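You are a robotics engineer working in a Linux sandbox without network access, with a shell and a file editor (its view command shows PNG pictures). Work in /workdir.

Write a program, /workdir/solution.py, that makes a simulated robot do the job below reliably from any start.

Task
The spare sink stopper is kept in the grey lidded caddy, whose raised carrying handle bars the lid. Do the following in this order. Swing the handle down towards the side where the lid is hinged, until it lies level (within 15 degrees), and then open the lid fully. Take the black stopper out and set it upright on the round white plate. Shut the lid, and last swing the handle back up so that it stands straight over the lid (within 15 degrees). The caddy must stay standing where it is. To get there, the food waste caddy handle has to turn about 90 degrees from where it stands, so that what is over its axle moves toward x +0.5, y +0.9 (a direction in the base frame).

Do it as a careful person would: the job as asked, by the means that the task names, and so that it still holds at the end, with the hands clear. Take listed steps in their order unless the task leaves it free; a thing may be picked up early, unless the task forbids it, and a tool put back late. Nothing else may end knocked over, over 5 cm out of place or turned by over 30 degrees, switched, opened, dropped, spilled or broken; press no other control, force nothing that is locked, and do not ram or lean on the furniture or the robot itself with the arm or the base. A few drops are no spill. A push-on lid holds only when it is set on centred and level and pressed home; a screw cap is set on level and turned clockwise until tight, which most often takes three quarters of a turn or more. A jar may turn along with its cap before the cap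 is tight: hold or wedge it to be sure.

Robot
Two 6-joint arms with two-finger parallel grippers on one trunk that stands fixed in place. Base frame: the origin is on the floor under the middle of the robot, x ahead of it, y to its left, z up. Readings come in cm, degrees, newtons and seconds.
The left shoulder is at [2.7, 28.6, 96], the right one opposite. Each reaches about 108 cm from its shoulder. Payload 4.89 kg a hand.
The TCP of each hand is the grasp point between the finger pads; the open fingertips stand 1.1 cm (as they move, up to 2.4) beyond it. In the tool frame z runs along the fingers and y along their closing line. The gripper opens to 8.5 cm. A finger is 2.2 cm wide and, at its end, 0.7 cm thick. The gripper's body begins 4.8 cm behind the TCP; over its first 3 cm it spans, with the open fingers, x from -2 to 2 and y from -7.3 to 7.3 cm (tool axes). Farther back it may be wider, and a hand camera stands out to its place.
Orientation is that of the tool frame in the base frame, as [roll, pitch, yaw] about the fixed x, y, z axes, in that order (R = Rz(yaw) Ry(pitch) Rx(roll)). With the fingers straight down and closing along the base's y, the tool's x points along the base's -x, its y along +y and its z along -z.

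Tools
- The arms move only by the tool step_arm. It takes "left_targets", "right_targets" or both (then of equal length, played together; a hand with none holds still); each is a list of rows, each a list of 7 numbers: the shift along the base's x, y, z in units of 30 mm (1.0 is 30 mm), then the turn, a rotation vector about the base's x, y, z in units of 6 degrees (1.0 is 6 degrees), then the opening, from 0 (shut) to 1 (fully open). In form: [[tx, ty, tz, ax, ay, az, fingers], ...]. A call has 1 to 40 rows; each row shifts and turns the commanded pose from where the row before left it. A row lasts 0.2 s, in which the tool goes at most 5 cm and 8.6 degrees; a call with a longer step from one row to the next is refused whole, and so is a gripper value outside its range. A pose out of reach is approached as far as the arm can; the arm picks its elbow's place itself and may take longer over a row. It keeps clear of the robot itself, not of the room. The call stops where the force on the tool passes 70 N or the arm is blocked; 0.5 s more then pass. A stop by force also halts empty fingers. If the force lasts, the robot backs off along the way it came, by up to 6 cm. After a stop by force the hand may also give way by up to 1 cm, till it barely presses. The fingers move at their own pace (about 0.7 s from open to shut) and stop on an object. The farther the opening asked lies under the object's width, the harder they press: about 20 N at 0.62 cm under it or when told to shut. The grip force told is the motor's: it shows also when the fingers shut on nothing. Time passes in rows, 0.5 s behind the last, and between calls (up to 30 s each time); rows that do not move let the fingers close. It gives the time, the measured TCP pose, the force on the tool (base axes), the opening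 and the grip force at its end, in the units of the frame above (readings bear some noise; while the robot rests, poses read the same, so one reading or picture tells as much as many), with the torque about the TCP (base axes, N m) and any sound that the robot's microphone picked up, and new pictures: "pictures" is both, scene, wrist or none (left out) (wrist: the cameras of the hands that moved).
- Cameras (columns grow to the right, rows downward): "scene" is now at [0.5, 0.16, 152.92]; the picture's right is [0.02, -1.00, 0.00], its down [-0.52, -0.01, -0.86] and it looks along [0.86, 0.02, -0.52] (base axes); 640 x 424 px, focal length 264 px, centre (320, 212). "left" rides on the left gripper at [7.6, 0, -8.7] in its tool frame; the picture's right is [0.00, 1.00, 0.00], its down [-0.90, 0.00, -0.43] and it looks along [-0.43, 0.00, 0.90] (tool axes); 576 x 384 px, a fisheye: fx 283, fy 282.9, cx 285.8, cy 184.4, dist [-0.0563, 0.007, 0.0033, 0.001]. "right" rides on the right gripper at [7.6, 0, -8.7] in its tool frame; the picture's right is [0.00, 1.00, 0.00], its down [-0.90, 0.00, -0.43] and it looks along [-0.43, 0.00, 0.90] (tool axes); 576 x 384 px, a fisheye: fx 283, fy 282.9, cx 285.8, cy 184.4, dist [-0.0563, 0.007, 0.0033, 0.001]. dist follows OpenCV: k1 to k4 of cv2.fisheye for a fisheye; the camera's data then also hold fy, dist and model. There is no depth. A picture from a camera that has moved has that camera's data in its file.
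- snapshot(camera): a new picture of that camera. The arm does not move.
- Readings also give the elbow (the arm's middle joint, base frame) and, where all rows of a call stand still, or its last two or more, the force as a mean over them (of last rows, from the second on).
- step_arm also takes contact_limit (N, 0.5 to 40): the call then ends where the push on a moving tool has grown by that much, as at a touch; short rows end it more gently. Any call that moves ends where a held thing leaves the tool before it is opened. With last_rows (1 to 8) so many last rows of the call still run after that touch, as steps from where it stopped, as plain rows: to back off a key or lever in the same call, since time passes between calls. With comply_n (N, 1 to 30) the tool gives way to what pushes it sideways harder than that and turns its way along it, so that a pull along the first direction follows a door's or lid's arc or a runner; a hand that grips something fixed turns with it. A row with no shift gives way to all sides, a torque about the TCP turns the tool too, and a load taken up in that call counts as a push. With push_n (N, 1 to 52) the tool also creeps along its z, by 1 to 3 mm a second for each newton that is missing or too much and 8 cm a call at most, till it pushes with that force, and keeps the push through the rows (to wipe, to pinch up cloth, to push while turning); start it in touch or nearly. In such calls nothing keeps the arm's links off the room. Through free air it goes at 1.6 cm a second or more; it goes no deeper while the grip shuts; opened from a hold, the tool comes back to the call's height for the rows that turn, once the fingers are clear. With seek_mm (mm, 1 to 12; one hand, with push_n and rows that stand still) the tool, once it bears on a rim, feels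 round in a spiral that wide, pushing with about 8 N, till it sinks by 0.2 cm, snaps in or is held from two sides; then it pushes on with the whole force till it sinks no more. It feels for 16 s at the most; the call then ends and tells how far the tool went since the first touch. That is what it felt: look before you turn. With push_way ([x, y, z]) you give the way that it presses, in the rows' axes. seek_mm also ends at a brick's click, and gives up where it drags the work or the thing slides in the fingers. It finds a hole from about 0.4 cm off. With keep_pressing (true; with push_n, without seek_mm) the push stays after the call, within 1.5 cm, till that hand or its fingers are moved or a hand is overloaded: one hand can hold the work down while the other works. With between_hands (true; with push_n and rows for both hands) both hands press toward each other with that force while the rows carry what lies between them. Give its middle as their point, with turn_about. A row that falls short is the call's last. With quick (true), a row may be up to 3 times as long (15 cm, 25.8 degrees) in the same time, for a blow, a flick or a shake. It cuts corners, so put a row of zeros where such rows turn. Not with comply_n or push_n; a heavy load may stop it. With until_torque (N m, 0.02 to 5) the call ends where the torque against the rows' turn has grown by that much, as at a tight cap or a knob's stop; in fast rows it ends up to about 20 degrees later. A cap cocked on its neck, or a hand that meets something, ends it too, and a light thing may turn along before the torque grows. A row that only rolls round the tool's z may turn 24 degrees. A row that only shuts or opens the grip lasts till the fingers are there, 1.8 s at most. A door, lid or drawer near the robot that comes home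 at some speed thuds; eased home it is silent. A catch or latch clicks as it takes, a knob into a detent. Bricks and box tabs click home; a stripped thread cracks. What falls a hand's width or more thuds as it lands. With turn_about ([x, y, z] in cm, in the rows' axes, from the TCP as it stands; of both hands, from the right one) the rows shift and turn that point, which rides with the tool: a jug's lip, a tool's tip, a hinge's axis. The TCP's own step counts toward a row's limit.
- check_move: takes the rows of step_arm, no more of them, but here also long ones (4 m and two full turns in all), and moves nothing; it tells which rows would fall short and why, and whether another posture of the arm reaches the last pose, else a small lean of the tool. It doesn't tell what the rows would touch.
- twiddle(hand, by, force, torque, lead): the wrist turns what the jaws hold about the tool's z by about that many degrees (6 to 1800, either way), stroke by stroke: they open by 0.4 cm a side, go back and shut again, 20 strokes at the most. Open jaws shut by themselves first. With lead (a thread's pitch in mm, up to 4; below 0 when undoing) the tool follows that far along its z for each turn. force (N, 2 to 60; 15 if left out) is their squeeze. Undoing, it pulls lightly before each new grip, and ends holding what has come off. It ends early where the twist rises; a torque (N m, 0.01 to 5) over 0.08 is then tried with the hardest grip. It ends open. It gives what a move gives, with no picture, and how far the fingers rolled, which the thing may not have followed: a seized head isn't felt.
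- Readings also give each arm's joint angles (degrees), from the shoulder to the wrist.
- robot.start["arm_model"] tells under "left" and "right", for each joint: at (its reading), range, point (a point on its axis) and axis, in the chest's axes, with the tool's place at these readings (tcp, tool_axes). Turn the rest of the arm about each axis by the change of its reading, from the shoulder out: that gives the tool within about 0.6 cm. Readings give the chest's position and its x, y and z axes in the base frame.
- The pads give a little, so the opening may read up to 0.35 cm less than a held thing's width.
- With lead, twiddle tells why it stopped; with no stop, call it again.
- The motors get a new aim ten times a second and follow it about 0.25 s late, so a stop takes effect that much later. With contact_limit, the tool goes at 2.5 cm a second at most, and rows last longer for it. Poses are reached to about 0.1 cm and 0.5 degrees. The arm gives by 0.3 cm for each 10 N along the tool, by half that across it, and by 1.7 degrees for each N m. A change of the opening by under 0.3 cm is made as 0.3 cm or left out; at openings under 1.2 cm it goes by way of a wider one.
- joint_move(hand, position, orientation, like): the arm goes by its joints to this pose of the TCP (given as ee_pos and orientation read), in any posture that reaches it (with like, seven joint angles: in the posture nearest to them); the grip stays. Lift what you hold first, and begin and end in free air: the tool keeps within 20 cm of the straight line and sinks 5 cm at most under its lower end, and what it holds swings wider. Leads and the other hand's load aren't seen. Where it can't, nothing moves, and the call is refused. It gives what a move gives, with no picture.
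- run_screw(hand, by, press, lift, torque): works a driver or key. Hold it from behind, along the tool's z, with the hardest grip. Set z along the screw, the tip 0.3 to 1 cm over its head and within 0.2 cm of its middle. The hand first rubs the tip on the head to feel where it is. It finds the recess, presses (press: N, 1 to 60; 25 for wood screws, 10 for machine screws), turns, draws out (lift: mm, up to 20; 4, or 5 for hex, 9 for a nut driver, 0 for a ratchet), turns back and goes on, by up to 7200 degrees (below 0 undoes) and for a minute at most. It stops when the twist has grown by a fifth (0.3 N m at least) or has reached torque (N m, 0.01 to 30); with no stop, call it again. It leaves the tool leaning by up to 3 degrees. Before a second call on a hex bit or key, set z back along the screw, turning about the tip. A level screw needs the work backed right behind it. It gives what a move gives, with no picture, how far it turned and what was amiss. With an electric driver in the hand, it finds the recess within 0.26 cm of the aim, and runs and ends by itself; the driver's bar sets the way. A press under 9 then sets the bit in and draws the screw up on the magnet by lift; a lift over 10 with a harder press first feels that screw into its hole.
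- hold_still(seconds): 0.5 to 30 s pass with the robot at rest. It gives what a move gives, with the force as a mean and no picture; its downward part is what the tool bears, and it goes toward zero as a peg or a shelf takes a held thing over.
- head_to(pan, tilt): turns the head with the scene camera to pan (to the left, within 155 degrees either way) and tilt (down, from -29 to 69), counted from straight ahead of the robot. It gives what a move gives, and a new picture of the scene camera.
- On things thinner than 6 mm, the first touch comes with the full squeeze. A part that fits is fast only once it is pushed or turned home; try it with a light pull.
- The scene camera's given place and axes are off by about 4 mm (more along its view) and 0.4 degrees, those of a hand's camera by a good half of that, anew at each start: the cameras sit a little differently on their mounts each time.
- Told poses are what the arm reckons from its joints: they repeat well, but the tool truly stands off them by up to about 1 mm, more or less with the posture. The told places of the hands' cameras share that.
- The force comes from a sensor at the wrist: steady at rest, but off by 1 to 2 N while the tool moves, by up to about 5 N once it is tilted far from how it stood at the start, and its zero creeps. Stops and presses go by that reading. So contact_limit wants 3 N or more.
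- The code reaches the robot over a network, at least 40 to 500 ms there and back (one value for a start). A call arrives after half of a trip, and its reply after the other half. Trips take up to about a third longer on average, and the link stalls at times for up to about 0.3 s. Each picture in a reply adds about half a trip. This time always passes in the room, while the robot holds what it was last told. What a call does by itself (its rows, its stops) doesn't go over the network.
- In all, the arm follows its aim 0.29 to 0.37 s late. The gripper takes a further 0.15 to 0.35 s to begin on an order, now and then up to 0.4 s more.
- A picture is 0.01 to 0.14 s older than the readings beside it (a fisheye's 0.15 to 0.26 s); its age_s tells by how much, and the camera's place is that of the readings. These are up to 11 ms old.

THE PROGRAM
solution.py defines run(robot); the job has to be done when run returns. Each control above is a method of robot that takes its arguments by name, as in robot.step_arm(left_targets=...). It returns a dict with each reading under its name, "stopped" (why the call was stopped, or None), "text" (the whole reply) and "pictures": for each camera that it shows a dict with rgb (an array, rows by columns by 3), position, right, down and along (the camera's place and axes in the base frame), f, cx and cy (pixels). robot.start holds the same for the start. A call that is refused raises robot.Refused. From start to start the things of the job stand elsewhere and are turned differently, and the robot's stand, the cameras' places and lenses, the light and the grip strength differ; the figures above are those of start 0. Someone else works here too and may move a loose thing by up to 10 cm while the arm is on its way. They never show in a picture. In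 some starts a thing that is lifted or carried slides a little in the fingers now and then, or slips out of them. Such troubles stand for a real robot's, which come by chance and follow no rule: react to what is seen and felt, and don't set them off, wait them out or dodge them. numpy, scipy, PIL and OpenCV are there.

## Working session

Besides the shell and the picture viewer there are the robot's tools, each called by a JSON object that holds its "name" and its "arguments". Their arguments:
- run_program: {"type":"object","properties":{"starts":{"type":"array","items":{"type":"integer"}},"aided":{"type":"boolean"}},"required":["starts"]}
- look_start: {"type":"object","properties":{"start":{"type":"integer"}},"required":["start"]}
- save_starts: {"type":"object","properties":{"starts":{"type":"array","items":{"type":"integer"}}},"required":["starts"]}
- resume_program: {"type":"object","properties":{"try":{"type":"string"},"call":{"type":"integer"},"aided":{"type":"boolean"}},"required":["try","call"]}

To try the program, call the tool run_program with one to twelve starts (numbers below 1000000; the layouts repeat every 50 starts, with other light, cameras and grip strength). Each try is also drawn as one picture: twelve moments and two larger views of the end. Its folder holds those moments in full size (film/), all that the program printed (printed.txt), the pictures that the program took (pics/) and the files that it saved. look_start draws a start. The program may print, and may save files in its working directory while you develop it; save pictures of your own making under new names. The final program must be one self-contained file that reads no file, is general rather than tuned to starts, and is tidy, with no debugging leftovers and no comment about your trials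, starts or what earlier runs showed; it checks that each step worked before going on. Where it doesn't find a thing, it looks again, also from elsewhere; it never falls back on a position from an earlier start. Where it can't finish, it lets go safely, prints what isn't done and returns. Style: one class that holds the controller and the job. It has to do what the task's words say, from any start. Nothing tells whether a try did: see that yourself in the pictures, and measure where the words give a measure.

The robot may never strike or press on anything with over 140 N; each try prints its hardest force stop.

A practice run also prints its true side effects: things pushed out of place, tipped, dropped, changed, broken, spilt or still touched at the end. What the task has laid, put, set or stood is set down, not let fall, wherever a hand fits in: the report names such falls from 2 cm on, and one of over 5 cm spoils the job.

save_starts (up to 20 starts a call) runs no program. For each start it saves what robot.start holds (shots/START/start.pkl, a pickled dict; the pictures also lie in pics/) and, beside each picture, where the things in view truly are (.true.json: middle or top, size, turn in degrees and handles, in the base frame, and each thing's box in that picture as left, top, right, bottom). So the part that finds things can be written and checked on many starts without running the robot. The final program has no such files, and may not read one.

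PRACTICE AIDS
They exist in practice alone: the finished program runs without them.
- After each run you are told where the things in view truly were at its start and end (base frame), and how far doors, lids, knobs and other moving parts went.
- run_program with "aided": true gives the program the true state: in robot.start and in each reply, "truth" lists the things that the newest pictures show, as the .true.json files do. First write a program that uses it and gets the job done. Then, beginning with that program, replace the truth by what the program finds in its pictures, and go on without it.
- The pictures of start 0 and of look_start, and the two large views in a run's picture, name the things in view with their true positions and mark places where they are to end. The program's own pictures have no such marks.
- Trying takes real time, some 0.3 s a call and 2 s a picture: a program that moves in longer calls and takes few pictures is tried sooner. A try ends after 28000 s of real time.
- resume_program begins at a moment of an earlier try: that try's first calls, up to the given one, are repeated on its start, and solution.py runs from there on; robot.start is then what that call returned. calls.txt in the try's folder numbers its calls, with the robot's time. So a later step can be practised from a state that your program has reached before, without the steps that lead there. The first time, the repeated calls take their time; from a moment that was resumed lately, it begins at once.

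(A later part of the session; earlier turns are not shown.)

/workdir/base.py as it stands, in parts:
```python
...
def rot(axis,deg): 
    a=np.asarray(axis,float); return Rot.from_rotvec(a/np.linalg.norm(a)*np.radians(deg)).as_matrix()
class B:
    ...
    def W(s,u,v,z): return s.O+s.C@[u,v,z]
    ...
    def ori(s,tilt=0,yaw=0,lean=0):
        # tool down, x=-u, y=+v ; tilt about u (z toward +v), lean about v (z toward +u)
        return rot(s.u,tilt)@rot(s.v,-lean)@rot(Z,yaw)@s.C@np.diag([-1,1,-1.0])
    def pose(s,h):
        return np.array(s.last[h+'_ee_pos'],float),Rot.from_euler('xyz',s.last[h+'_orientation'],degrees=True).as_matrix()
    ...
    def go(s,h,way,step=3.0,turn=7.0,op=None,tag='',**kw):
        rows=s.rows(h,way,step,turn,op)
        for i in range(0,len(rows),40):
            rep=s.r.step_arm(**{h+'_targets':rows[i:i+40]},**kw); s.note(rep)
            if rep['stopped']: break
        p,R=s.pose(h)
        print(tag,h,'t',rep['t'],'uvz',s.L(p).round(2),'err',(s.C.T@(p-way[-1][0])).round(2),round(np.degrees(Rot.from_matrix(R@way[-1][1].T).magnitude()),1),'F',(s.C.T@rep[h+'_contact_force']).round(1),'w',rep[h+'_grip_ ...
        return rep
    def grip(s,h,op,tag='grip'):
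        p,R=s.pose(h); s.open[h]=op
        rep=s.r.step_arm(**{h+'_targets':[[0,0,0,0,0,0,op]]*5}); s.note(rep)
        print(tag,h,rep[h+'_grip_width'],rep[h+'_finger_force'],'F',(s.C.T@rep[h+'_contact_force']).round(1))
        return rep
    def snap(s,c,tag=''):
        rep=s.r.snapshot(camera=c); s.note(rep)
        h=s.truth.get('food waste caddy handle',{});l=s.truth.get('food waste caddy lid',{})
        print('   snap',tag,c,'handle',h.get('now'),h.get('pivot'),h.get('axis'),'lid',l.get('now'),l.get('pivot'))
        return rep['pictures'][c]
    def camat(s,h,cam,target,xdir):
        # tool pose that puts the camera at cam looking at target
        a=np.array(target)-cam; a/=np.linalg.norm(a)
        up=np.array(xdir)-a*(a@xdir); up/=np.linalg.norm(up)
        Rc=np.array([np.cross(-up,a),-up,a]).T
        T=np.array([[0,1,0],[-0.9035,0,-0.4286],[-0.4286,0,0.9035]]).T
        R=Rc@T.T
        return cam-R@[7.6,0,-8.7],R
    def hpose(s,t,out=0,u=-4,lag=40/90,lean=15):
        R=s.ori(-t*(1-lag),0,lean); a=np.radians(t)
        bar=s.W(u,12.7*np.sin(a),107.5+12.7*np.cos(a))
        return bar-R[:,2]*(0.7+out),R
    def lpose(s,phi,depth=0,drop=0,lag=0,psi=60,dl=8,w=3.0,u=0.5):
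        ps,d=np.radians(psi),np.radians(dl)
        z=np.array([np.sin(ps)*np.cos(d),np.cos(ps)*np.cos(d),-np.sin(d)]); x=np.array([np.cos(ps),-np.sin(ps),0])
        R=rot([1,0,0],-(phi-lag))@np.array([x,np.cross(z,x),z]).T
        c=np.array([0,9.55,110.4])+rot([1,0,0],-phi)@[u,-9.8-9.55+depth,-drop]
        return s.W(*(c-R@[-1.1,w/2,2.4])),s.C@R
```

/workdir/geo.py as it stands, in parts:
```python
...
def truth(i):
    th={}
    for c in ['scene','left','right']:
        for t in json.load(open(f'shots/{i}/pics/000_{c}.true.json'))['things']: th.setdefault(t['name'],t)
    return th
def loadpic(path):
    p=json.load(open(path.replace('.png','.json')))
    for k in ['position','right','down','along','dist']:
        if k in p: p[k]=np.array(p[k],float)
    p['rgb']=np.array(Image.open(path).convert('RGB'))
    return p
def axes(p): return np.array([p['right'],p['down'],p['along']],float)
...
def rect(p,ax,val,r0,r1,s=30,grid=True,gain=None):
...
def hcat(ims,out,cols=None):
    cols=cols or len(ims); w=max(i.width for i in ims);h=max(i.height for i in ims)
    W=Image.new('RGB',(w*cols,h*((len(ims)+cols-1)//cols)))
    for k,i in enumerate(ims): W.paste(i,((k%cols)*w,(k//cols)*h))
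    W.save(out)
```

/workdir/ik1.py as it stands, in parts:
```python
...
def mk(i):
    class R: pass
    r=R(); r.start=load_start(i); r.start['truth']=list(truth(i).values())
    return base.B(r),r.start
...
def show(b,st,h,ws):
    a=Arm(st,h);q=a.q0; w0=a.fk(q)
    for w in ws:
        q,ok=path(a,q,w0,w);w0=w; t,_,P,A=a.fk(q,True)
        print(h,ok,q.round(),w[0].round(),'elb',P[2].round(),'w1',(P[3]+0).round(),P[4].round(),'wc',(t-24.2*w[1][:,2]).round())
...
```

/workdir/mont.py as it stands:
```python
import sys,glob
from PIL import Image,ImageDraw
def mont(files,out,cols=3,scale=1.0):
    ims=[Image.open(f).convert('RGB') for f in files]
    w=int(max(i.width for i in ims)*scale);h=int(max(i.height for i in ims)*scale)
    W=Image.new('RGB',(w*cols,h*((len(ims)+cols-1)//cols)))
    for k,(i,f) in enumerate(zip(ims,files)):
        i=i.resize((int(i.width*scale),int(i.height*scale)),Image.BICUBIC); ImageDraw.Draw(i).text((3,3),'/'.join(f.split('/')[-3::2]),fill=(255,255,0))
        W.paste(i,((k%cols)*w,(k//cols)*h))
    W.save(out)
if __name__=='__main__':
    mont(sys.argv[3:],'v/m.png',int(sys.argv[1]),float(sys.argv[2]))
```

View /workdir/v/a.png

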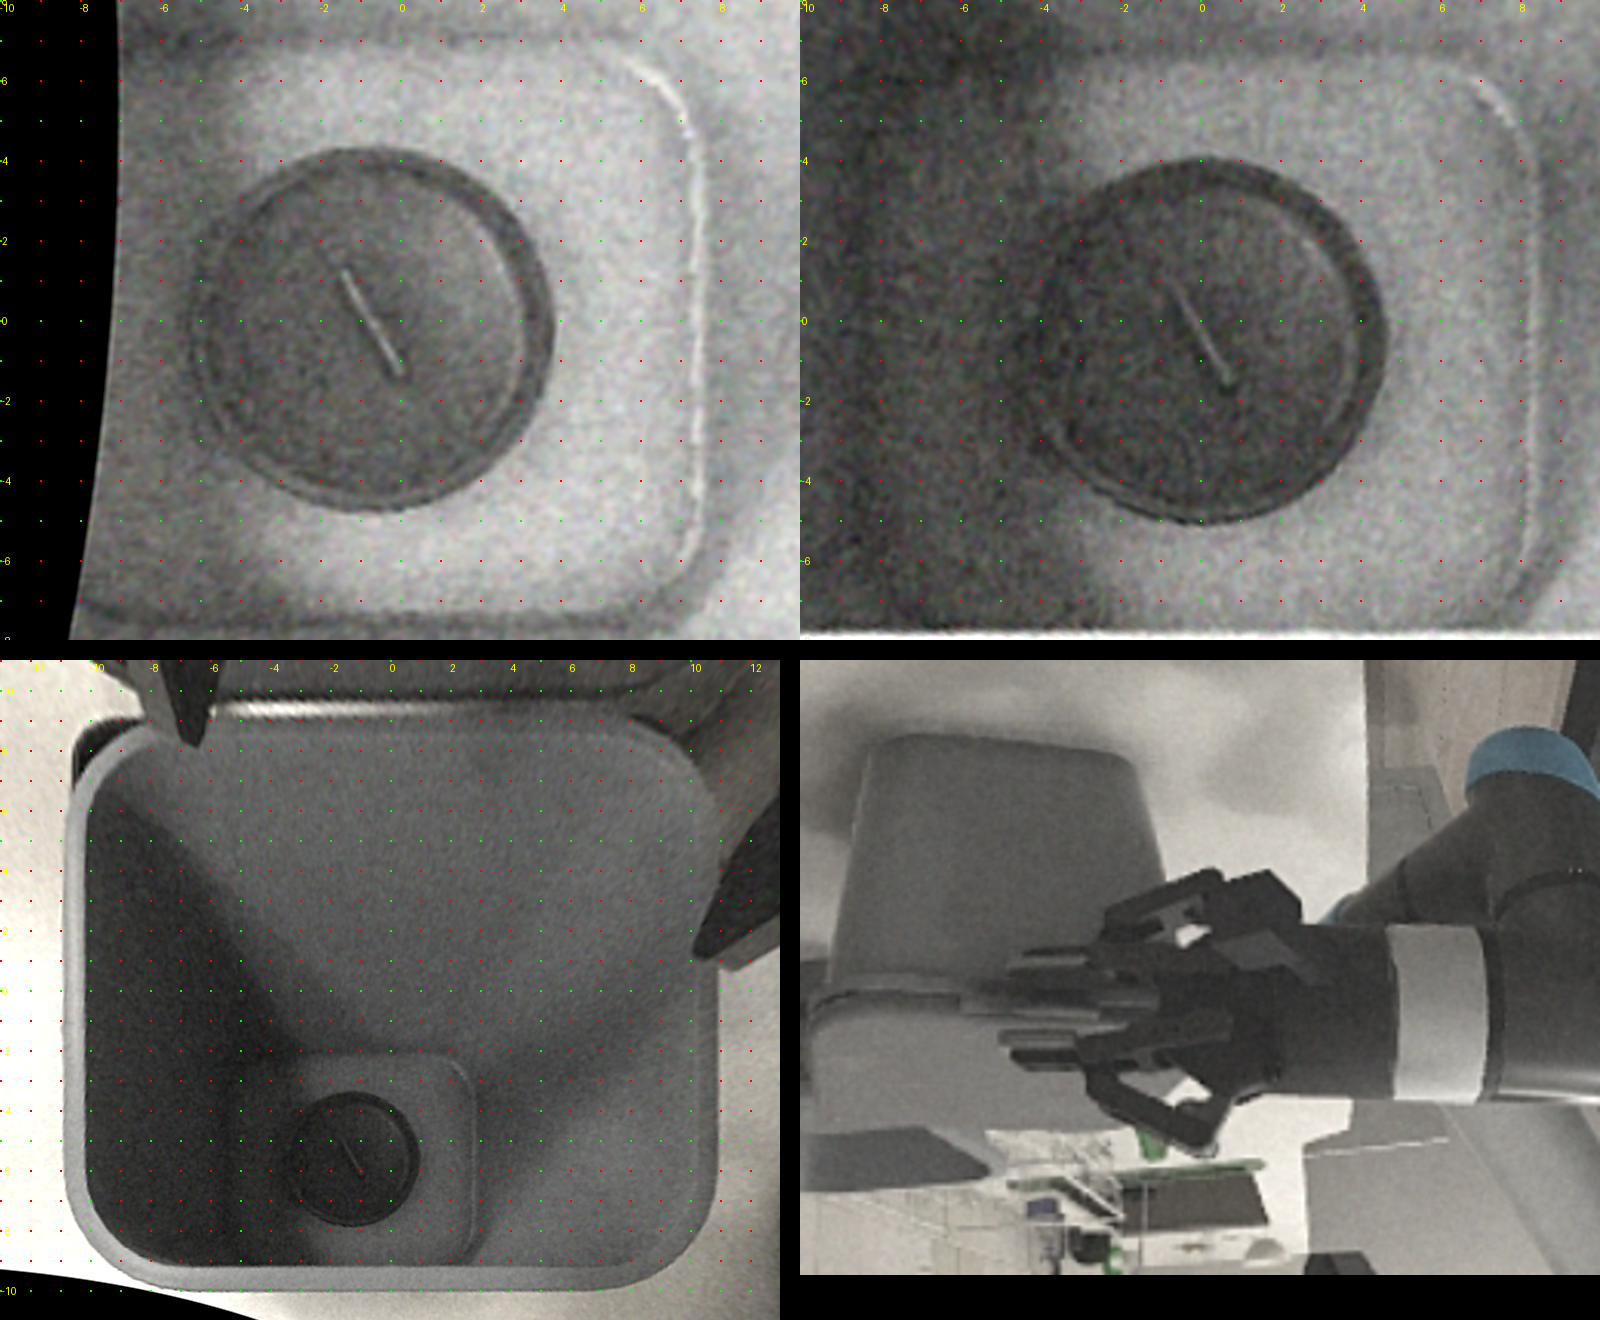

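```bash
cd /workdir; python3 mont.py 4 0.8 $(ls runs/004_start0/pics/*_left.png | grep -v 000_) runs/004_start0/pics/056_scene.png
```

```text
(no output)
```

View /workdir/v/m.png

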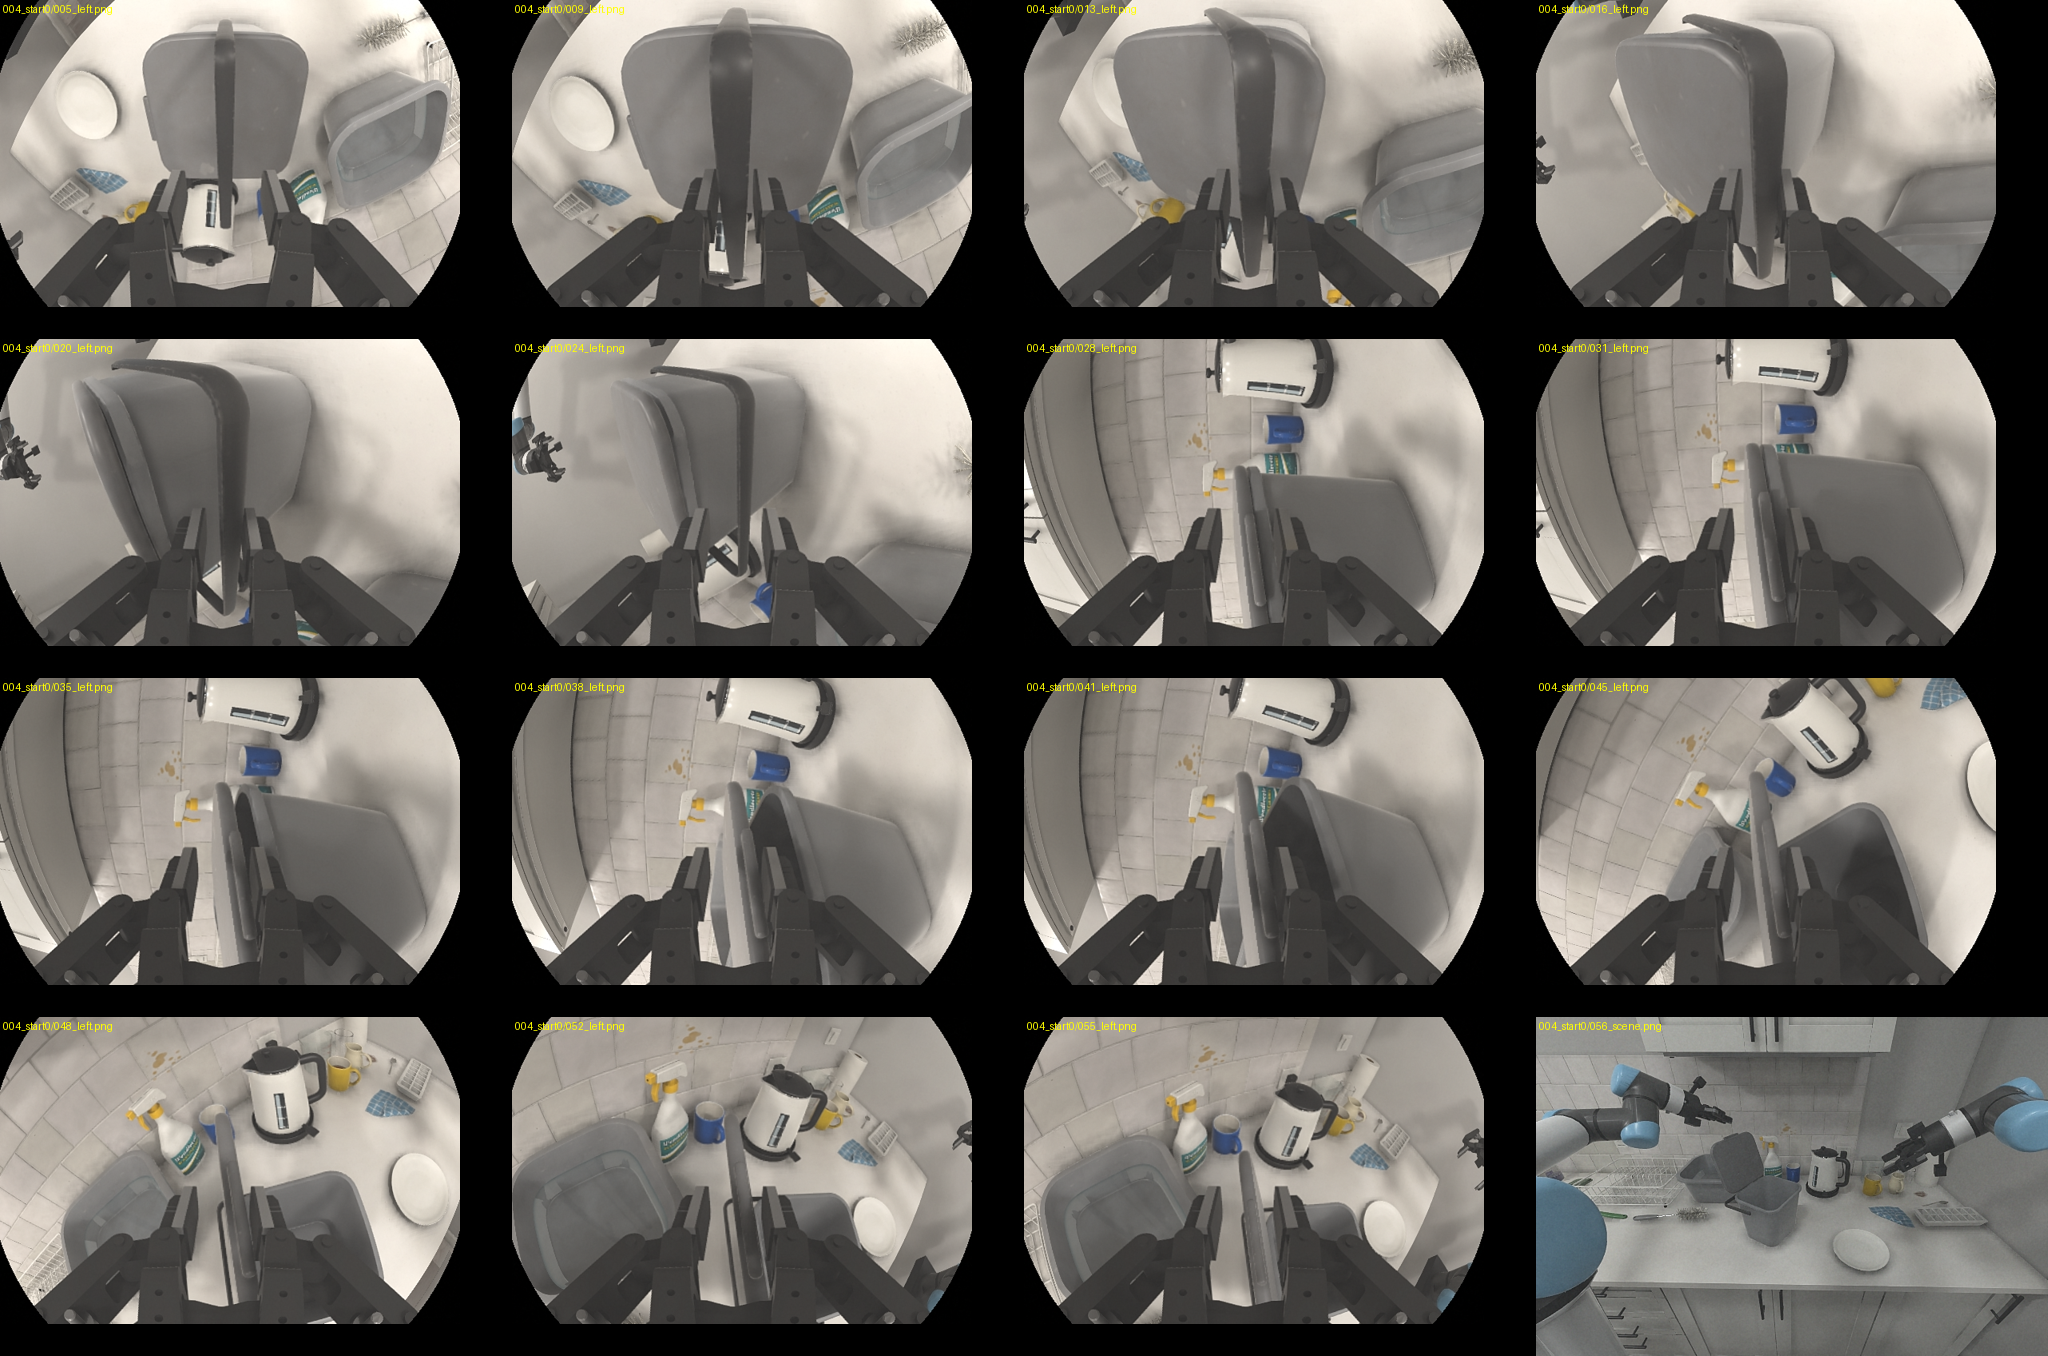

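```bash
cd /workdir; python3 -c "
from geo import *
def toolframe(pl):
    T=np.array([[0,1,0],[-0.9035,0,-0.4286],[-0.4286,0,0.9035]]).T
    R=axes(pl).T@T.T; return pl['position']-R@[7.6,0,-8.7],R
def intool(p,t,R):
    q=dict(p); q['position']=R.T@(p['position']-t)
    for k in ['right','down','along']: q[k]=R.T@p[k]
    return q
d='runs/004_start0/pics/'
ims=[]
for r,l,ax in [('004_right','005_left',1),('047_right','048_left',1),('056_scene','055_left',1),('037_right','038_left',0)]:
    t,R=toolframe(loadpic(d+l+'.png')); q=intool(loadpic(d+r+'.png'),t,R); print(q['position'])
    ims.append(rect(q,ax,0,(-14,14),(-32,4),s=18,gain=(10,170)))
hcat(ims,'v/a.png',4)
"
```

```text
[-13.78601101 -47.7523502    4.16398793]
[18.64149204 50.7272418   6.60175289]
[-16.0029492   67.37104528 -41.62360582]
[ 37.68096759  -3.89597009 -11.9782149 ]
```

View /workdir/v/a.png

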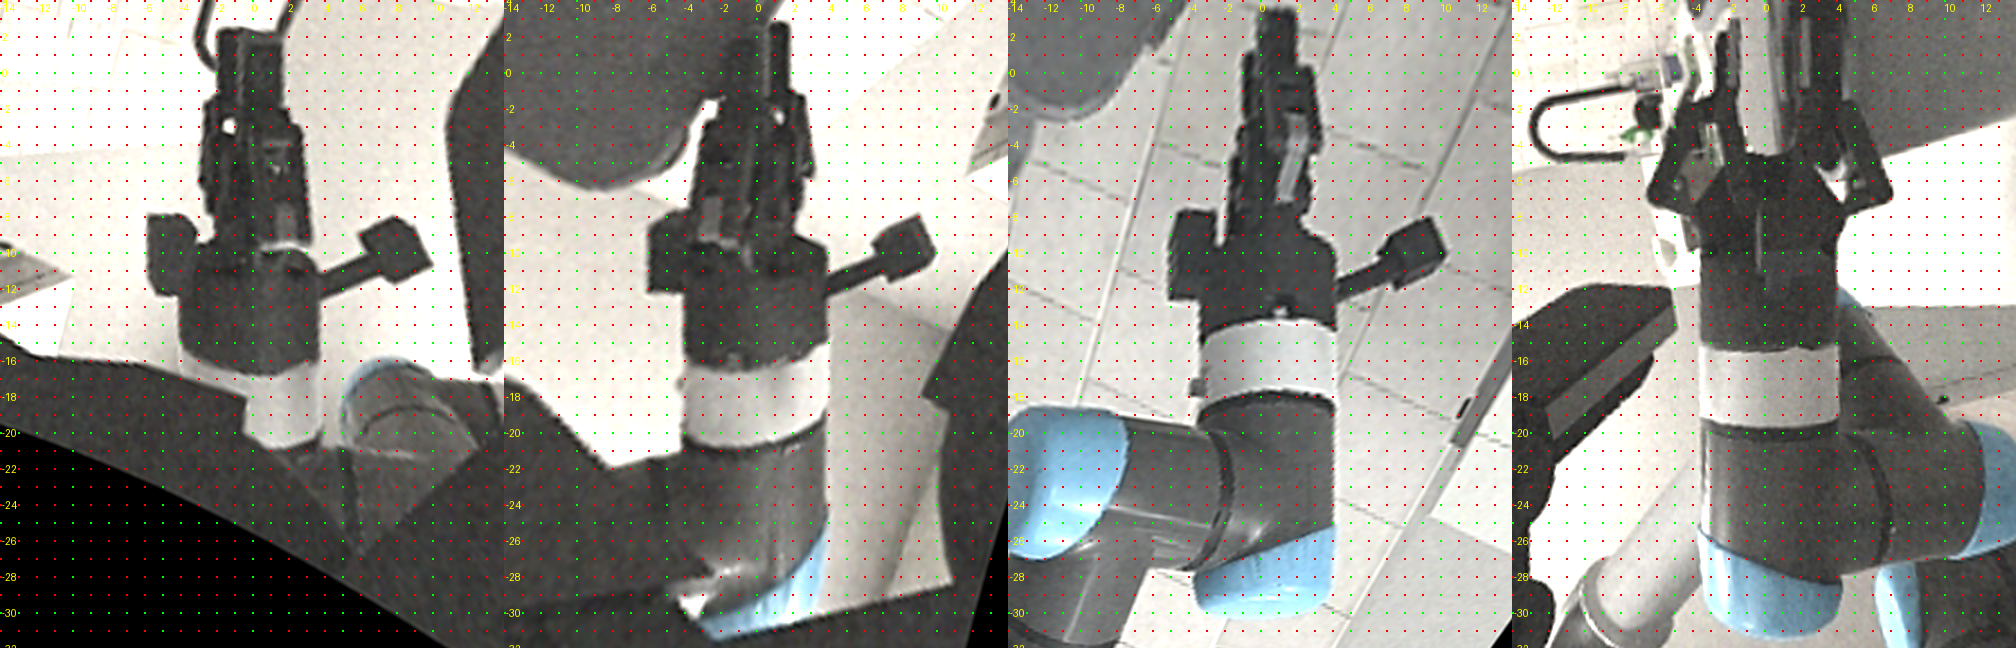

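```bash
cd /workdir; cat >> base.py <<'E'
    def down(s,az,tilt=0,lean=0,towards=None):
        # tool x at base azimuth az, wrist tilted away from the camera side, then leaning toward a point direction
        R=rot(Z,az)@np.diag([1,-1,-1.0])@rot([0,1,0],tilt)
        if lean: R=rot(np.cross(Z,towards),lean)@R
        return R
    def tip(s,p,R): return np.array(p)-2.4*R[:,2],R
E
cat > e3.py <<'E'
def run(robot):
    b=B(robot); W=b.W
    def see(tag,cams=('left',)):
        for c in cams: b.snap(c,tag)
    def park_right(): 
        b.go('right',[b.camat('right',W(8,-44,132),W(0,0,110),-Z)],op=1.0)
    park_right(); see('start',('right','scene'))
    b.go('left',[(W(-17,0,124),b.ori(0,0,10))],op=1.0); see('v1')
    b.go('left',[b.hpose(0,7)],op=1.0); see('above')
    b.go('left',[b.hpose(0)],step=1.5,op=0.5); b.grip('left',2.2/8.5)
    b.go('left',[b.hpose(t) for t in range(5,91,5)]+[b.hpose(92)])
    b.grip('left',3.0/8.5)
    b.go('left',[b.hpose(92,7)],step=1.5); see('released')
    p,R=b.pose('left')
    b.go('left',[(p+[0,0,8],R),(W(-8,-1,122),b.ori(0,10,20))],op=1.0); see('lid from above')
    b.go('left',[(W(-8,-8,118),b.ori(0,45,30))],op=1.0); see('lid from above 2')
    b.go('left',[(b.lpose(0,-5)[0]+[0,0,3],b.lpose(0)[1]),b.lpose(0,-3,0.5)],op=3/8.5); see('before tab')
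    b.go('left',[b.lpose(0,0,0.6)],step=0.7)
    b.go('left',[b.lpose(f,0,0.2) for f in range(1,9)],step=0.5); see('lift')
    b.go('left',[b.lpose(9,1.3,0.3)],step=0.5)
    b.go('left',[b.lpose(f,1.3,0.4,lag=(f-12)/10) for f in range(12,109,4)])
    b.go('left',[b.lpose(106,-4,0.4,lag=10)],step=1); see('out')
    b.go('left',[(W(-30,12,132),b.ori(-10,30,45))]); see('open',('left','scene','right'))
    base=np.array([6,-42,0.])-b.O; base/=np.linalg.norm(base)
    az=-30-35
    for k,(a,off) in enumerate([(-30-90,(0,3)),(az,(-3,2))]):
        b.go('right',[(W(*off,118),b.down(a,-8,12,base))],op=0.8); see('inside',('right',))
    st=b.truth['sink stopper']; print(st)
    c=np.array(st['centre'])
    R=b.down(az,8)
    b.go('right',[b.tip([c[0],c[1],112],b.down(az,8,12,base)),b.tip([c[0],c[1],105],b.down(az,8,3,base))],op=3/8.5,step=2); see('in1',('right',))
    b.go('right',[b.tip([c[0],c[1],102],R),b.tip([c[0],c[1],97],R)],step=1.5,contact_limit=5); see('in2',('right','left','scene'))
    b.go('right',[b.tip([c[0],c[1],92],R)],step=0.3,contact_limit=4); see('touch',('right',)); print(b.truth['sink stopper'])
    p,R1=b.pose('right'); print('tip z',(p+2.4*R1[:,2]))
    b.go('right',[(p+[0,0,0.2],R)])
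    b.grip('right',0); see('gripped',('right',)); print(b.truth['sink stopper'])
    b.go('right',[b.tip([c[0],c[1],102],R),b.tip([c[0],c[1],107],b.down(az,8,5,base)),b.tip([c[0],c[1],115],b.down(az,8,14,base))],step=2); see('lifted',('right','left','scene')); print(b.truth['sink stopper'])
    pl=np.array(b.truth['side plate']['centre'])
    b.go('right',[b.tip(W(0,-18,115),b.down(az,8,5,base)),b.tip([pl[0],pl[1],103],R)]); see('over plate',('right','scene'))
    b.go('right',[b.tip([pl[0],pl[1],96],R)])
    b.go('right',[b.tip([pl[0],pl[1],92],R)],step=0.3,contact_limit=4); see('placed',('right',)); print(b.truth['sink stopper'])
    p,R1=b.pose('right'); print('tip z',(p+2.4*R1[:,2]))
    b.grip('right',0.3)
    b.go('right',[(p+[0,0,6],R)]); see('let go',('right',));print(b.truth['sink stopper'])
    b.go('right',[(p+[0,0,18],R)],op=1); see('let go',('right','scene'))
    park_right()
    b.go('left',[b.lpose(106,-6,0.4,lag=10)],op=3/8.5); see('at open lid')
    b.go('left',[b.lpose(107,1.3,0.4,lag=10)],step=1)
    b.go('left',[b.lpose(f,1.3,0.4,lag=(f-12)/10) for f in range(104,59,-4)]); see('l60')
    b.go('left',[b.lpose(f,1.3,0.4,lag=(f-12)/10) for f in range(56,11,-4)]+[b.lpose(7,1.3,0.3)]); see('l7')
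    b.go('left',[b.lpose(6,0,0.2)]+[b.lpose(f,0,0.2) for f in range(5,-1,-1)]+[b.lpose(0,0,0.7),b.lpose(0,-3,0.7)],step=0.5); see('shut')
    b.go('left',[(b.lpose(0,-5)[0]+[0,0,6],b.lpose(0)[1]),(W(-8,-6,122),b.ori(0,45,30)),(W(-8,-1,122),b.ori(0,10,20))],op=1.0); see('shut above',('left','scene'))
    p,R=b.hpose(92,7)
    b.go('left',[(p+[0,0,8],R),(p,R)],op=3/8.5); see('before handle')
    b.go('left',[b.hpose(93)],step=1.5); b.grip('left',2.2/8.5)
    b.go('left',[b.hpose(t) for t in range(90,9,-5)]); see('h10')
    b.grip('left',0.8); robot.hold_still(seconds=2); see('h10 free')
    b.grip('left',2.2/8.5)
    b.go('left',[b.hpose(5),b.hpose(0)]); see('h0')
    b.grip('left',1.1/8.5); see('pinch')
    b.grip('left',0.5)
    b.go('left',[b.hpose(0,7)],step=1.5); b.grip('left',1); see('end')
    b.go('left',[(W(-30,5,130),b.ori(0,0,20))]); see('end',('left','right','scene'))
E
cat base.py e3.py > solution.py
cat > ik2.py <<'E'
from ik1 import *
for i in [0,22,30]:
    b,st=mk(i);W=b.W
    base=np.array([6,-42,0.])-b.O; base/=np.linalg.norm(base); az=-65; c=b.O; R=b.down(az,8); pl=b.truth['side plate']['centre']
    show(b,st,'right',[b.camat('right',W(8,-44,132),W(0,0,110),-Z),(W(0,3,118),b.down(-120,-8,12,base)),(W(-3,2,118),b.down(az,-8,12,base)),b.tip([c[0],c[1],112],b.down(az,8,12,base)),b.tip([c[0],c[1],105],b.down(az,8,3,base)),b.tip([c[0],c[1],102],R),b.tip([c[0],c[1],93],R),b.tip([c[0],c[1],115],b.down(az,8,14,base)),b.tip([pl[0],pl[1],93],R)])
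print(R)
E
python3 ik2.py
```

```text
right True [ -9.  -7.  83.  85.  52. -77.] [ 56. -21. 130.] elb [  1. -41. 138.] w1 [ 39. -47. 147.] [ 41. -34. 147.] wc [ 51. -36. 149.]
right True [ 30.  37.  41.  97.  84. -29.] [ 68.  13. 118.] elb [ 28. -28. 130.] w1 [ 61.  -9. 138.] [ 55.   2. 138.] wc [ 63.   6. 141.]
right True [ 30.  38.  38.  88.  80. -84.] [ 65.  13. 118.] elb [ 28. -28. 129.] w1 [ 61.  -9. 139.] [ 55.   2. 139.] wc [ 63.   7. 141.]
right True [ 33.  38.  43.  91.  96. -82.] [ 66.  10. 114.] elb [ 27. -27. 130.] w1 [ 60.  -6. 136.] [ 53.   4. 136.] wc [ 61.  10. 138.]
right True [ 33.  45.  39.  85.  98. -82.] [ 67.  10. 107.] elb [ 31. -25. 126.] w1 [ 63.  -4. 131.] [ 56.   7. 131.] wc [ 64.  12. 131.]
right True [ 33.  47.  38.  84.  98. -81.] [ 67.  10. 104.] elb [ 32. -24. 125.] w1 [ 64.  -3. 129.] [ 57.   8. 129.] wc [ 65.  13. 128.]
right True [ 33.  47.  50.  97.  98. -81.] [67. 10. 95.] elb [ 32. -24. 125.] w1 [ 64.  -3. 120.] [ 57.   8. 120.] wc [ 65.  13. 119.]
right True [ 33.  37.  40.  90.  96. -82.] [ 66.  10. 117.] elb [ 27. -28. 130.] w1 [ 59.  -7. 139.] [ 52.   4. 139.] wc [ 61.   9. 141.]
right True [   9.    9.  110.  121.   98. -106.] [ 55. -23.  95.] elb [ 12. -40. 138.] w1 [ 46. -35. 119.] [ 44. -22. 119.] wc [ 54. -20. 119.]
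right True [ -3.  -5.  83.  91.  54. -69.] [ 56. -16. 130.] elb [  2. -41. 138.] w1 [ 40. -43. 147.] [ 41. -30. 147.] wc [ 51. -31. 149.]
right True [ 33.  45.  28.  92.  84. -26.] [ 68.  18. 118.] elb [ 31. -25. 126.] w1 [ 62.  -4. 138.] [ 55.   6. 138.] wc [ 63.  11. 141.]
right True [ 33.  47.  23.  82.  80. -81.] [ 65.  18. 118.] elb [ 31. -24. 125.] w1 [ 62.  -4. 139.] [ 55.   6. 139.] wc [ 63.  12. 141.]
right True [ 36.  46.  28.  85.  96. -79.] [ 66.  15. 114.] elb [ 30. -24. 126.] w1 [ 61.  -1. 136.] [ 53.   9. 136.] wc [ 61.  15. 138.]
right True [ 36.  54.  21.  76.  97. -79.] [ 67.  15. 107.] elb [ 33. -21. 121.] w1 [ 64.   1. 131.] [ 56.  12. 131.] wc [ 64.  17. 131.]
right True [ 36.  57.  19.  75.  98. -79.] [ 67.  15. 104.] elb [ 34. -20. 119.] w1 [ 65.   2. 129.] [ 57.  12. 129.] wc [ 65.  18. 128.]
right True [ 36.  54.  38.  90.  98. -79.] [67. 15. 95.] elb [ 33. -21. 121.] w1 [ 65.   2. 120.] [ 57.  12. 120.] wc [ 65.  18. 119.]
right True [ 36.  46.  25.  83.  96. -79.] [ 66.  15. 117.] elb [ 30. -24. 126.] w1 [ 60.  -2. 139.] [ 53.   8. 139.] wc [ 61.  14. 141.]
right True [  15.   32.   77.  111.   98. -100.] [ 71. -14.  95.] elb [ 28. -36. 132.] w1 [ 63. -26. 119.] [ 60. -14. 119.] wc [ 70. -11. 119.]
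right True [-20. -21.  91.  70.  52. -91.] [ 46. -26. 130.] elb [ -8. -36. 136.] w1 [ 27. -49. 149.] [ 31. -37. 149.] wc [ 41. -41. 149.]
right True [ 31.  19.  69. 107.  84. -29.] [ 58.   8. 118.] elb [ 18. -34. 136.] w1 [ 51. -14. 138.] [ 45.  -3. 138.] wc [ 53.   1. 141.]
right True [ 31.  19.  66.  98.  80. -84.] [ 55.   8. 118.] elb [ 18. -34. 136.] w1 [ 51. -14. 139.] [ 45.  -3. 139.] wc [ 53.   2. 141.]
right True [ 34.  20.  69. 100.  96. -81.] [ 56.   5. 114.] elb [ 18. -33. 136.] w1 [ 50. -11. 136.] [ 43.  -1. 136.] wc [ 51.   5. 138.]
right True [ 34.  26.  68.  96.  97. -80.] [ 57.   5. 107.] elb [ 21. -31. 134.] w1 [ 53.  -9. 131.] [ 46.   2. 131.] wc [ 54.   7. 131.]
right True [ 35.  29.  68.  96.  98. -80.] [ 57.   5. 104.] elb [ 22. -30. 133.] w1 [ 54.  -8. 129.] [ 47.   3. 129.] wc [ 55.   8. 128.]
right True [ 35.  31.  77. 108.  98. -80.] [57.  5. 95.] elb [ 24. -29. 132.] w1 [ 54.  -8. 120.] [ 47.   3. 120.] wc [ 55.   8. 119.]
right True [ 34.  19.  67.  99.  96. -81.] [ 56.   5. 117.] elb [ 17. -34. 136.] w1 [ 50. -12. 139.] [ 43.  -1. 139.] wc [ 51.   4. 141.]
right True [  11.   -1.  121.  122.   98. -104.] [ 47. -24.  95.] elb [  5. -42. 138.] w1 [ 38. -35. 119.] [ 36. -23. 119.] wc [ 46. -21. 119.]
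[[ 0.41850537 -0.90630779  0.05881709]
 [-0.89748766 -0.42261826 -0.12613367]
 [ 0.1391731   0.         -0.99026807]]
```

{"name": "run_program", "arguments": {"starts": [22], "aided": true}}

```text
start 22: the program ran to its end; ended at 184 s after 96 calls; force stops 0; side effects: none; picture: runs/005_start22/film.png
truly, at the start (base frame, cm): food waste caddy handle middle [67.0, 15.0, 116.9], turned to 0.0 degrees (shut -94.0, open 94.0); food waste caddy lid middle [67.0, 14.9, 111.0], turned to -0.0 degrees (shut 0.0, open 108.0); side plate middle [71.3, -14.7, 92.5], turned 107.0 degrees
truly, at the end (base frame, cm): food waste caddy handle middle [67.0, 15.0, 116.9], turned to -0.6 degrees (shut -94.0, open 94.0); food waste caddy lid middle [66.9, 14.8, 111.0], turned to -0.0 degrees (shut 0.0, open 108.0); sink stopper middle [71.4, -14.8, 93.1], turned -65.0 degrees; side plate middle [71.3, -14.7, 92.5], turned 107.0 degrees; food waste caddy middle [66.9, 14.9, 100.9], turned -30.0 degrees
truly, parts that move: food waste caddy handle turns from -94 (shut) to 94 (open) degrees: 0 at the start, -94 to 0 on the way, -0.6 at the end; food waste caddy lid turns from 0 (shut) to 108 (open) degrees: -0 at the start, -0 to 108 on the way, -0 at the end; spray bottle trigger turns from 0 (shut) to 20 (open) degrees: -0 at the start, -0 to -0 on the way, -0 at the end; kettle switch turns from 0 (shut) to 14 (open) degrees: 0 at the start, 0 to 0 on the way, 0 at the end; kettle lid turns from 0 (shut) to 82 (open) degrees: -0 at the start, -0 to -0 on the way, -0 at the end; wall cupboard light button slides from 0 (shut) to 2 (open) mm: -0 at the start, -0 to -0 on the way, -0 at the end
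 0.0, 111.3, 217.6, 127.6, 96.2]  
   snap shut left handle -94.0 [67.0, 15.0, 107.5] [0.87, -0.5, 0.0] lid -0.0 [71.7, 23.2, 110.4]
 left t 141.7 uvz [ -7.96  -0.99 122.06] err [0.04 0.01 0.06] 0.3 F [ 0.6 -0.6 -0.2] w 8.51 0.0 q [7.5, 0.0, 0.0, 85.6, 104.4, 82.3, -11.2]  
   snap shut above left handle -94.0 [67.0, 15.0, 107.5] [0.87, -0.5, 0.0] lid -0.0 [71.7, 23.2, 110.4]
   snap shut above scene handle -94.0 [67.0, 15.0, 107.5] [0.87, -0.5, 0.0] lid -0.0 [71.7, 23.2, 110.4]
 left t 146.2 uvz [ -6.02  18.53 111.77] err [-0.03  0.05  0.04] 0.3 F [ 1.  -0.9 -0.9] w 3.0 0.1 q [-20.1, 29.5, 0.0, 61.8, 57.2, 47.4, -56.5]  
   snap before handle left handle -94.0 [67.0, 15.0, 107.5] [0.87, -0.5, 0.0] lid -0.0 [71.7, 23.2, 110.4]
 left t 148.8 uvz [ -4.15  13.15 107.26] err [ 0.03 -0.07  0.01] 0.1 F [ 0.6 -0.5 -0.3] w 3.0 0.0 q [-16.0, 27.2, 0.0, 72.9, 68.7, 44.4, -52.2]  
grip left 2.18 0.0 F [ 0.5 -0.3 -0.2]
 left t 155.9 uvz [ -4.19   2.33 120.67] err [-0.    0.06 -0.01] 0.2 F [ 0.4  0.3 -0.7] w 2.18 0.1 q [4.6, 8.9, 0.0, 75.3, 95.9, 78.7, -23.5]  
   snap h10 left handle -12.8 [66.9, 14.9, 107.5] [0.87, -0.5, 0.0] lid -0.0 [71.7, 23.1, 110.4]
grip left 6.81 0.1 F [ 0.9  0.3 -1.1]
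   snap h10 free left handle -12.8 [66.9, 14.9, 107.5] [0.87, -0.5, 0.0] lid -0.0 [71.7, 23.1, 110.4]
grip left 2.15 0.2 F [ 0.8  0.1 -1. ]
 left t 167.1 uvz [-4.2100e+00  2.0000e-02  1.2091e+02] err [-0.03  0.02  0.03] 0.1 F [ 0.3 -0.1 -0.4] w 2.15 0.1 q [8.9, 8.2, 0.0, 76.2, 98.2, 84.6, -20.4]  
   snap h0 left handle -2.5 [66.9, 14.9, 107.5] [0.87, -0.5, 0.0] lid -0.0 [71.7, 23.1, 110.4]
grip left 1.37 11.0 F [ 0.2 -0.2 -0.1]
   snap pinch left handle -0.7 [66.9, 14.9, 107.5] [0.87, -0.5, 0.0] lid -0.0 [71.7, 23.1, 110.4]
grip left 4.25 0.0 F [ 0.2  0.1 -0.4]
 left t 175.6 uvz [-5.9800e+00 -1.0000e-02  1.2756e+02] err [ 0.02 -0.01 -0.08] 0.1 F [-0.2 -0.3 -1.1] w 4.25 0.1 q [8.3, 7.2, 0.0, 67.4, 88.7, 84.5, -21.0]  
grip left 8.51 0.0 F [ 0.1 -0.5 -1. ]
   snap end left handle -0.6 [66.9, 14.9, 107.5] [0.87, -0.5, 0.0] lid -0.0 [71.7, 23.1, 110.4]
 left t 181.8 uvz [-29.97   4.98 129.95] err [ 0.03 -0.02 -0.05] 0.2 F [ 0.4 -0.5  0.3] w 8.51 0.1 q [-19.2, -25.1, 0.0, 91.1, 79.4, 75.1, -47.6]  
   snap end left handle -0.6 [66.9, 14.9, 107.5] [0.87, -0.5, 0.0] lid -0.0 [71.7, 23.1, 110.4]
   snap end right handle -0.6 [66.9, 14.9, 107.5] [0.87, -0.5, 0.0] lid -0.0 [71.7, 23.1, 110.4]
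   snap end scene handle -0.6 [66.9, 14.9, 107.5] [0.87, -0.5, 0.0] lid -0.0 [71.7, 23.1, 110.4]
```

```bash
cd /workdir; sed -n 30,75p runs/005_start22/printed.txt | cut -c1-230 | grep -v "^   snap" ; python3 mont.py 5 0.7 $(ls runs/005_start22/pics/*_right.png | grep -v 000_)
```

```text
 right t 64.1 uvz [3.0000e-02 3.0400e+00 1.1797e+02] err [ 0.03  0.04 -0.03] 0.4 F [1.3 0.2 0.6] w 6.85 0.0 q [33.0, 45.1, 0.0, 28.0, 92.2, 84.2, -26.4]  
 right t 67.4 uvz [ -2.98   2.12 118.06] err [0.02 0.12 0.06] 0.1 F [ 1.4 -0.1  0.4] w 6.85 0.1 q [33.4, 47.2, 0.0, 21.6, 81.8, 80.0, -81.3]  
{'name': 'sink stopper', 'centre': [67.0, 15.0, 92.8], 'size': [9.2, 9.2, 1.9], 'yaw': -90.0, 'tilt': 0, 'foot_top_z': [91.9, 93.8], 'handles': [[67.0, 15.0, 93.4]]}
 right t 70.5 uvz [-2.9000e-01  3.0000e-02  1.0735e+02] err [ 0.02 -0.05 -0.03] 0.5 F [0.3 0.1 0. ] w 3.03 0.1 q [36.3, 53.5, 0.0, 22.0, 77.2, 97.9, -78.7]  
 right t 75.5 uvz [-0.29  0.18 99.38] err [-0.01 -0.01  0.  ] 0.4 F [ 0.2 -0.5  0.2] w 3.03 0.1 q [36.3, 54.6, 0.0, 30.8, 83.6, 97.7, -78.4]  
 right t 81.5 uvz [-0.25  0.2  95.18] err [0.02 0.01 0.8 ] 0.4 F [-0.4 -0.3  0.2] w 3.03 0.0 q [36.3, 54.1, 0.0, 38.1, 90.7, 97.6, -78.4] STOP stopped in row 17 (right hand): the force on the tool changed by as much as was asked; 
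{'name': 'sink stopper', 'centre': [67.0, 15.0, 92.8], 'size': [9.2, 9.2, 1.9], 'yaw': -90.0, 'tilt': 0, 'foot_top_z': [91.9, 93.8], 'handles': [[67.0, 15.0, 93.4]]}
tip z [67.01488188 15.00808886 92.80164032]
 right t 83.3 uvz [-0.27  0.2  95.38] err [-0.01  0.   -0.  ] 0.4 F [ 0.  -0.4  0.1] w 3.03 0.0 q [36.4, 53.9, 0.0, 38.2, 90.9, 98.1, -78.6]  
grip right 0.41 39.8 F [-0.1 -0.5 -0.5]
{'name': 'sink stopper', 'centre': [67.0, 14.9, 92.8], 'size': [9.2, 9.2, 1.9], 'yaw': -65.0, 'tilt': 0, 'foot_top_z': [91.9, 93.8], 'handles': [[67.0, 14.9, 93.4]]}
 right t 90.3 uvz [ -0.47  -0.4  117.35] err [-0.03 -0.04  0.02] 0.2 F [ 0.8 -0.2 -0.9] w 0.41 39.6 q [35.7, 45.5, 0.0, 25.3, 83.2, 95.9, -79.1]  
{'name': 'sink stopper', 'centre': [67.0, 14.9, 114.8], 'size': [9.2, 9.2, 1.9], 'yaw': -64.0, 'tilt': 14, 'foot_top_z': [112.5, 117.2], 'handles': [[66.9, 14.8, 115.4]]}
 right t 96.0 uvz [ 18.33 -23.35 105.39] err [0.03 0.03 0.01] 0.2 F [0. 0. 0.] w 0.41 40.0 q [14.8, 28.9, 0.0, 67.0, 97.2, 98.0, -100.4]  
 right t 99.1 uvz [ 18.25 -23.43  98.34] err [-0.05 -0.05 -0.04] 0.3 F [-0.3 -0.3  0.1] w 0.41 40.4 q [14.8, 30.5, 0.0, 75.3, 107.4, 98.0, -100.3]  
 right t 102.5 uvz [ 18.33 -23.37  95.63] err [0.03 0.   1.25] 0.2 F [ 0.1 -0.6  0.6] w 0.41 39.7 q [14.8, 31.7, 0.0, 77.5, 110.8, 98.0, -100.4] STOP stopped in row 12 (right hand): the force on the tool changed by as much as was 
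{'name': 'sink stopper', 'centre': [71.4, -14.8, 93.1], 'size': [9.2, 9.2, 1.9], 'yaw': -65.0, 'tilt': 0, 'foot_top_z': [92.1, 94.0], 'handles': [[71.4, -14.8, 93.6]]}
tip z [ 71.34050562 -14.71293734  93.2539577 ]
grip right 2.59 0.0 F [-0.4 -0.6  0.4]
 right t 107.3 uvz [ 18.26 -23.42 101.62] err [-0.08 -0.05 -0.01] 0.2 F [-0.2 -0.3  0.4] w 2.59 0.0 q [14.8, 29.6, 0.0, 71.4, 102.3, 97.9, -100.4]  
{'name': 'sink stopper', 'centre': [71.4, -14.8, 93.1], 'size': [9.2, 9.2, 1.9], 'yaw': -65.0, 'tilt': 0, 'foot_top_z': [92.1, 94.0], 'handles': [[71.4, -14.8, 93.6]]}
 right t 110.0 uvz [ 18.31 -23.35 113.53] err [-0.02  0.02 -0.1 ] 0.4 F [-0.  -0.4 -0.5] w 8.51 0.0 q [14.7, 28.8, 0.0, 55.4, 85.6, 97.6, -100.1]  
 right t 114.4 uvz [  5.99 -32.74 130.06] err [0.03 0.08 0.15] 0.1 F [2.  0.7 0.7] w 8.51 0.1 q [-2.4, -5.2, 0.0, 82.8, 91.0, 53.6, -68.3]  
 left t 119.7 uvz [ -0.87  18.09 136.81] err [-0.04 -0.09  0.1 ] 0.4 F [-0.4 -0.1 -0.4] w 2.96 0.0 q [-18.1, 7.6, 0.0, 76.9, 126.0, 40.2, 150.6]  
 left t 122.9 uvz [ -0.79  16.52 129.59] err [0.03 0.02 0.01] 0.2 F [ 0.4  0.2 -0.4] w 2.96 0.1 q [-17.0, 6.7, 0.0, 89.0, 138.7, 40.2, 153.0]  
 left t 126.5 uvz [ -0.83   0.49 128.61] err [ 0.   -0.02  0.07] 0.3 F [-0.2  1.2 -1.2] w 2.96 0.1 q [8.0, -1.0, 0.0, 101.1, 160.7, 80.2, 139.2]  
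```

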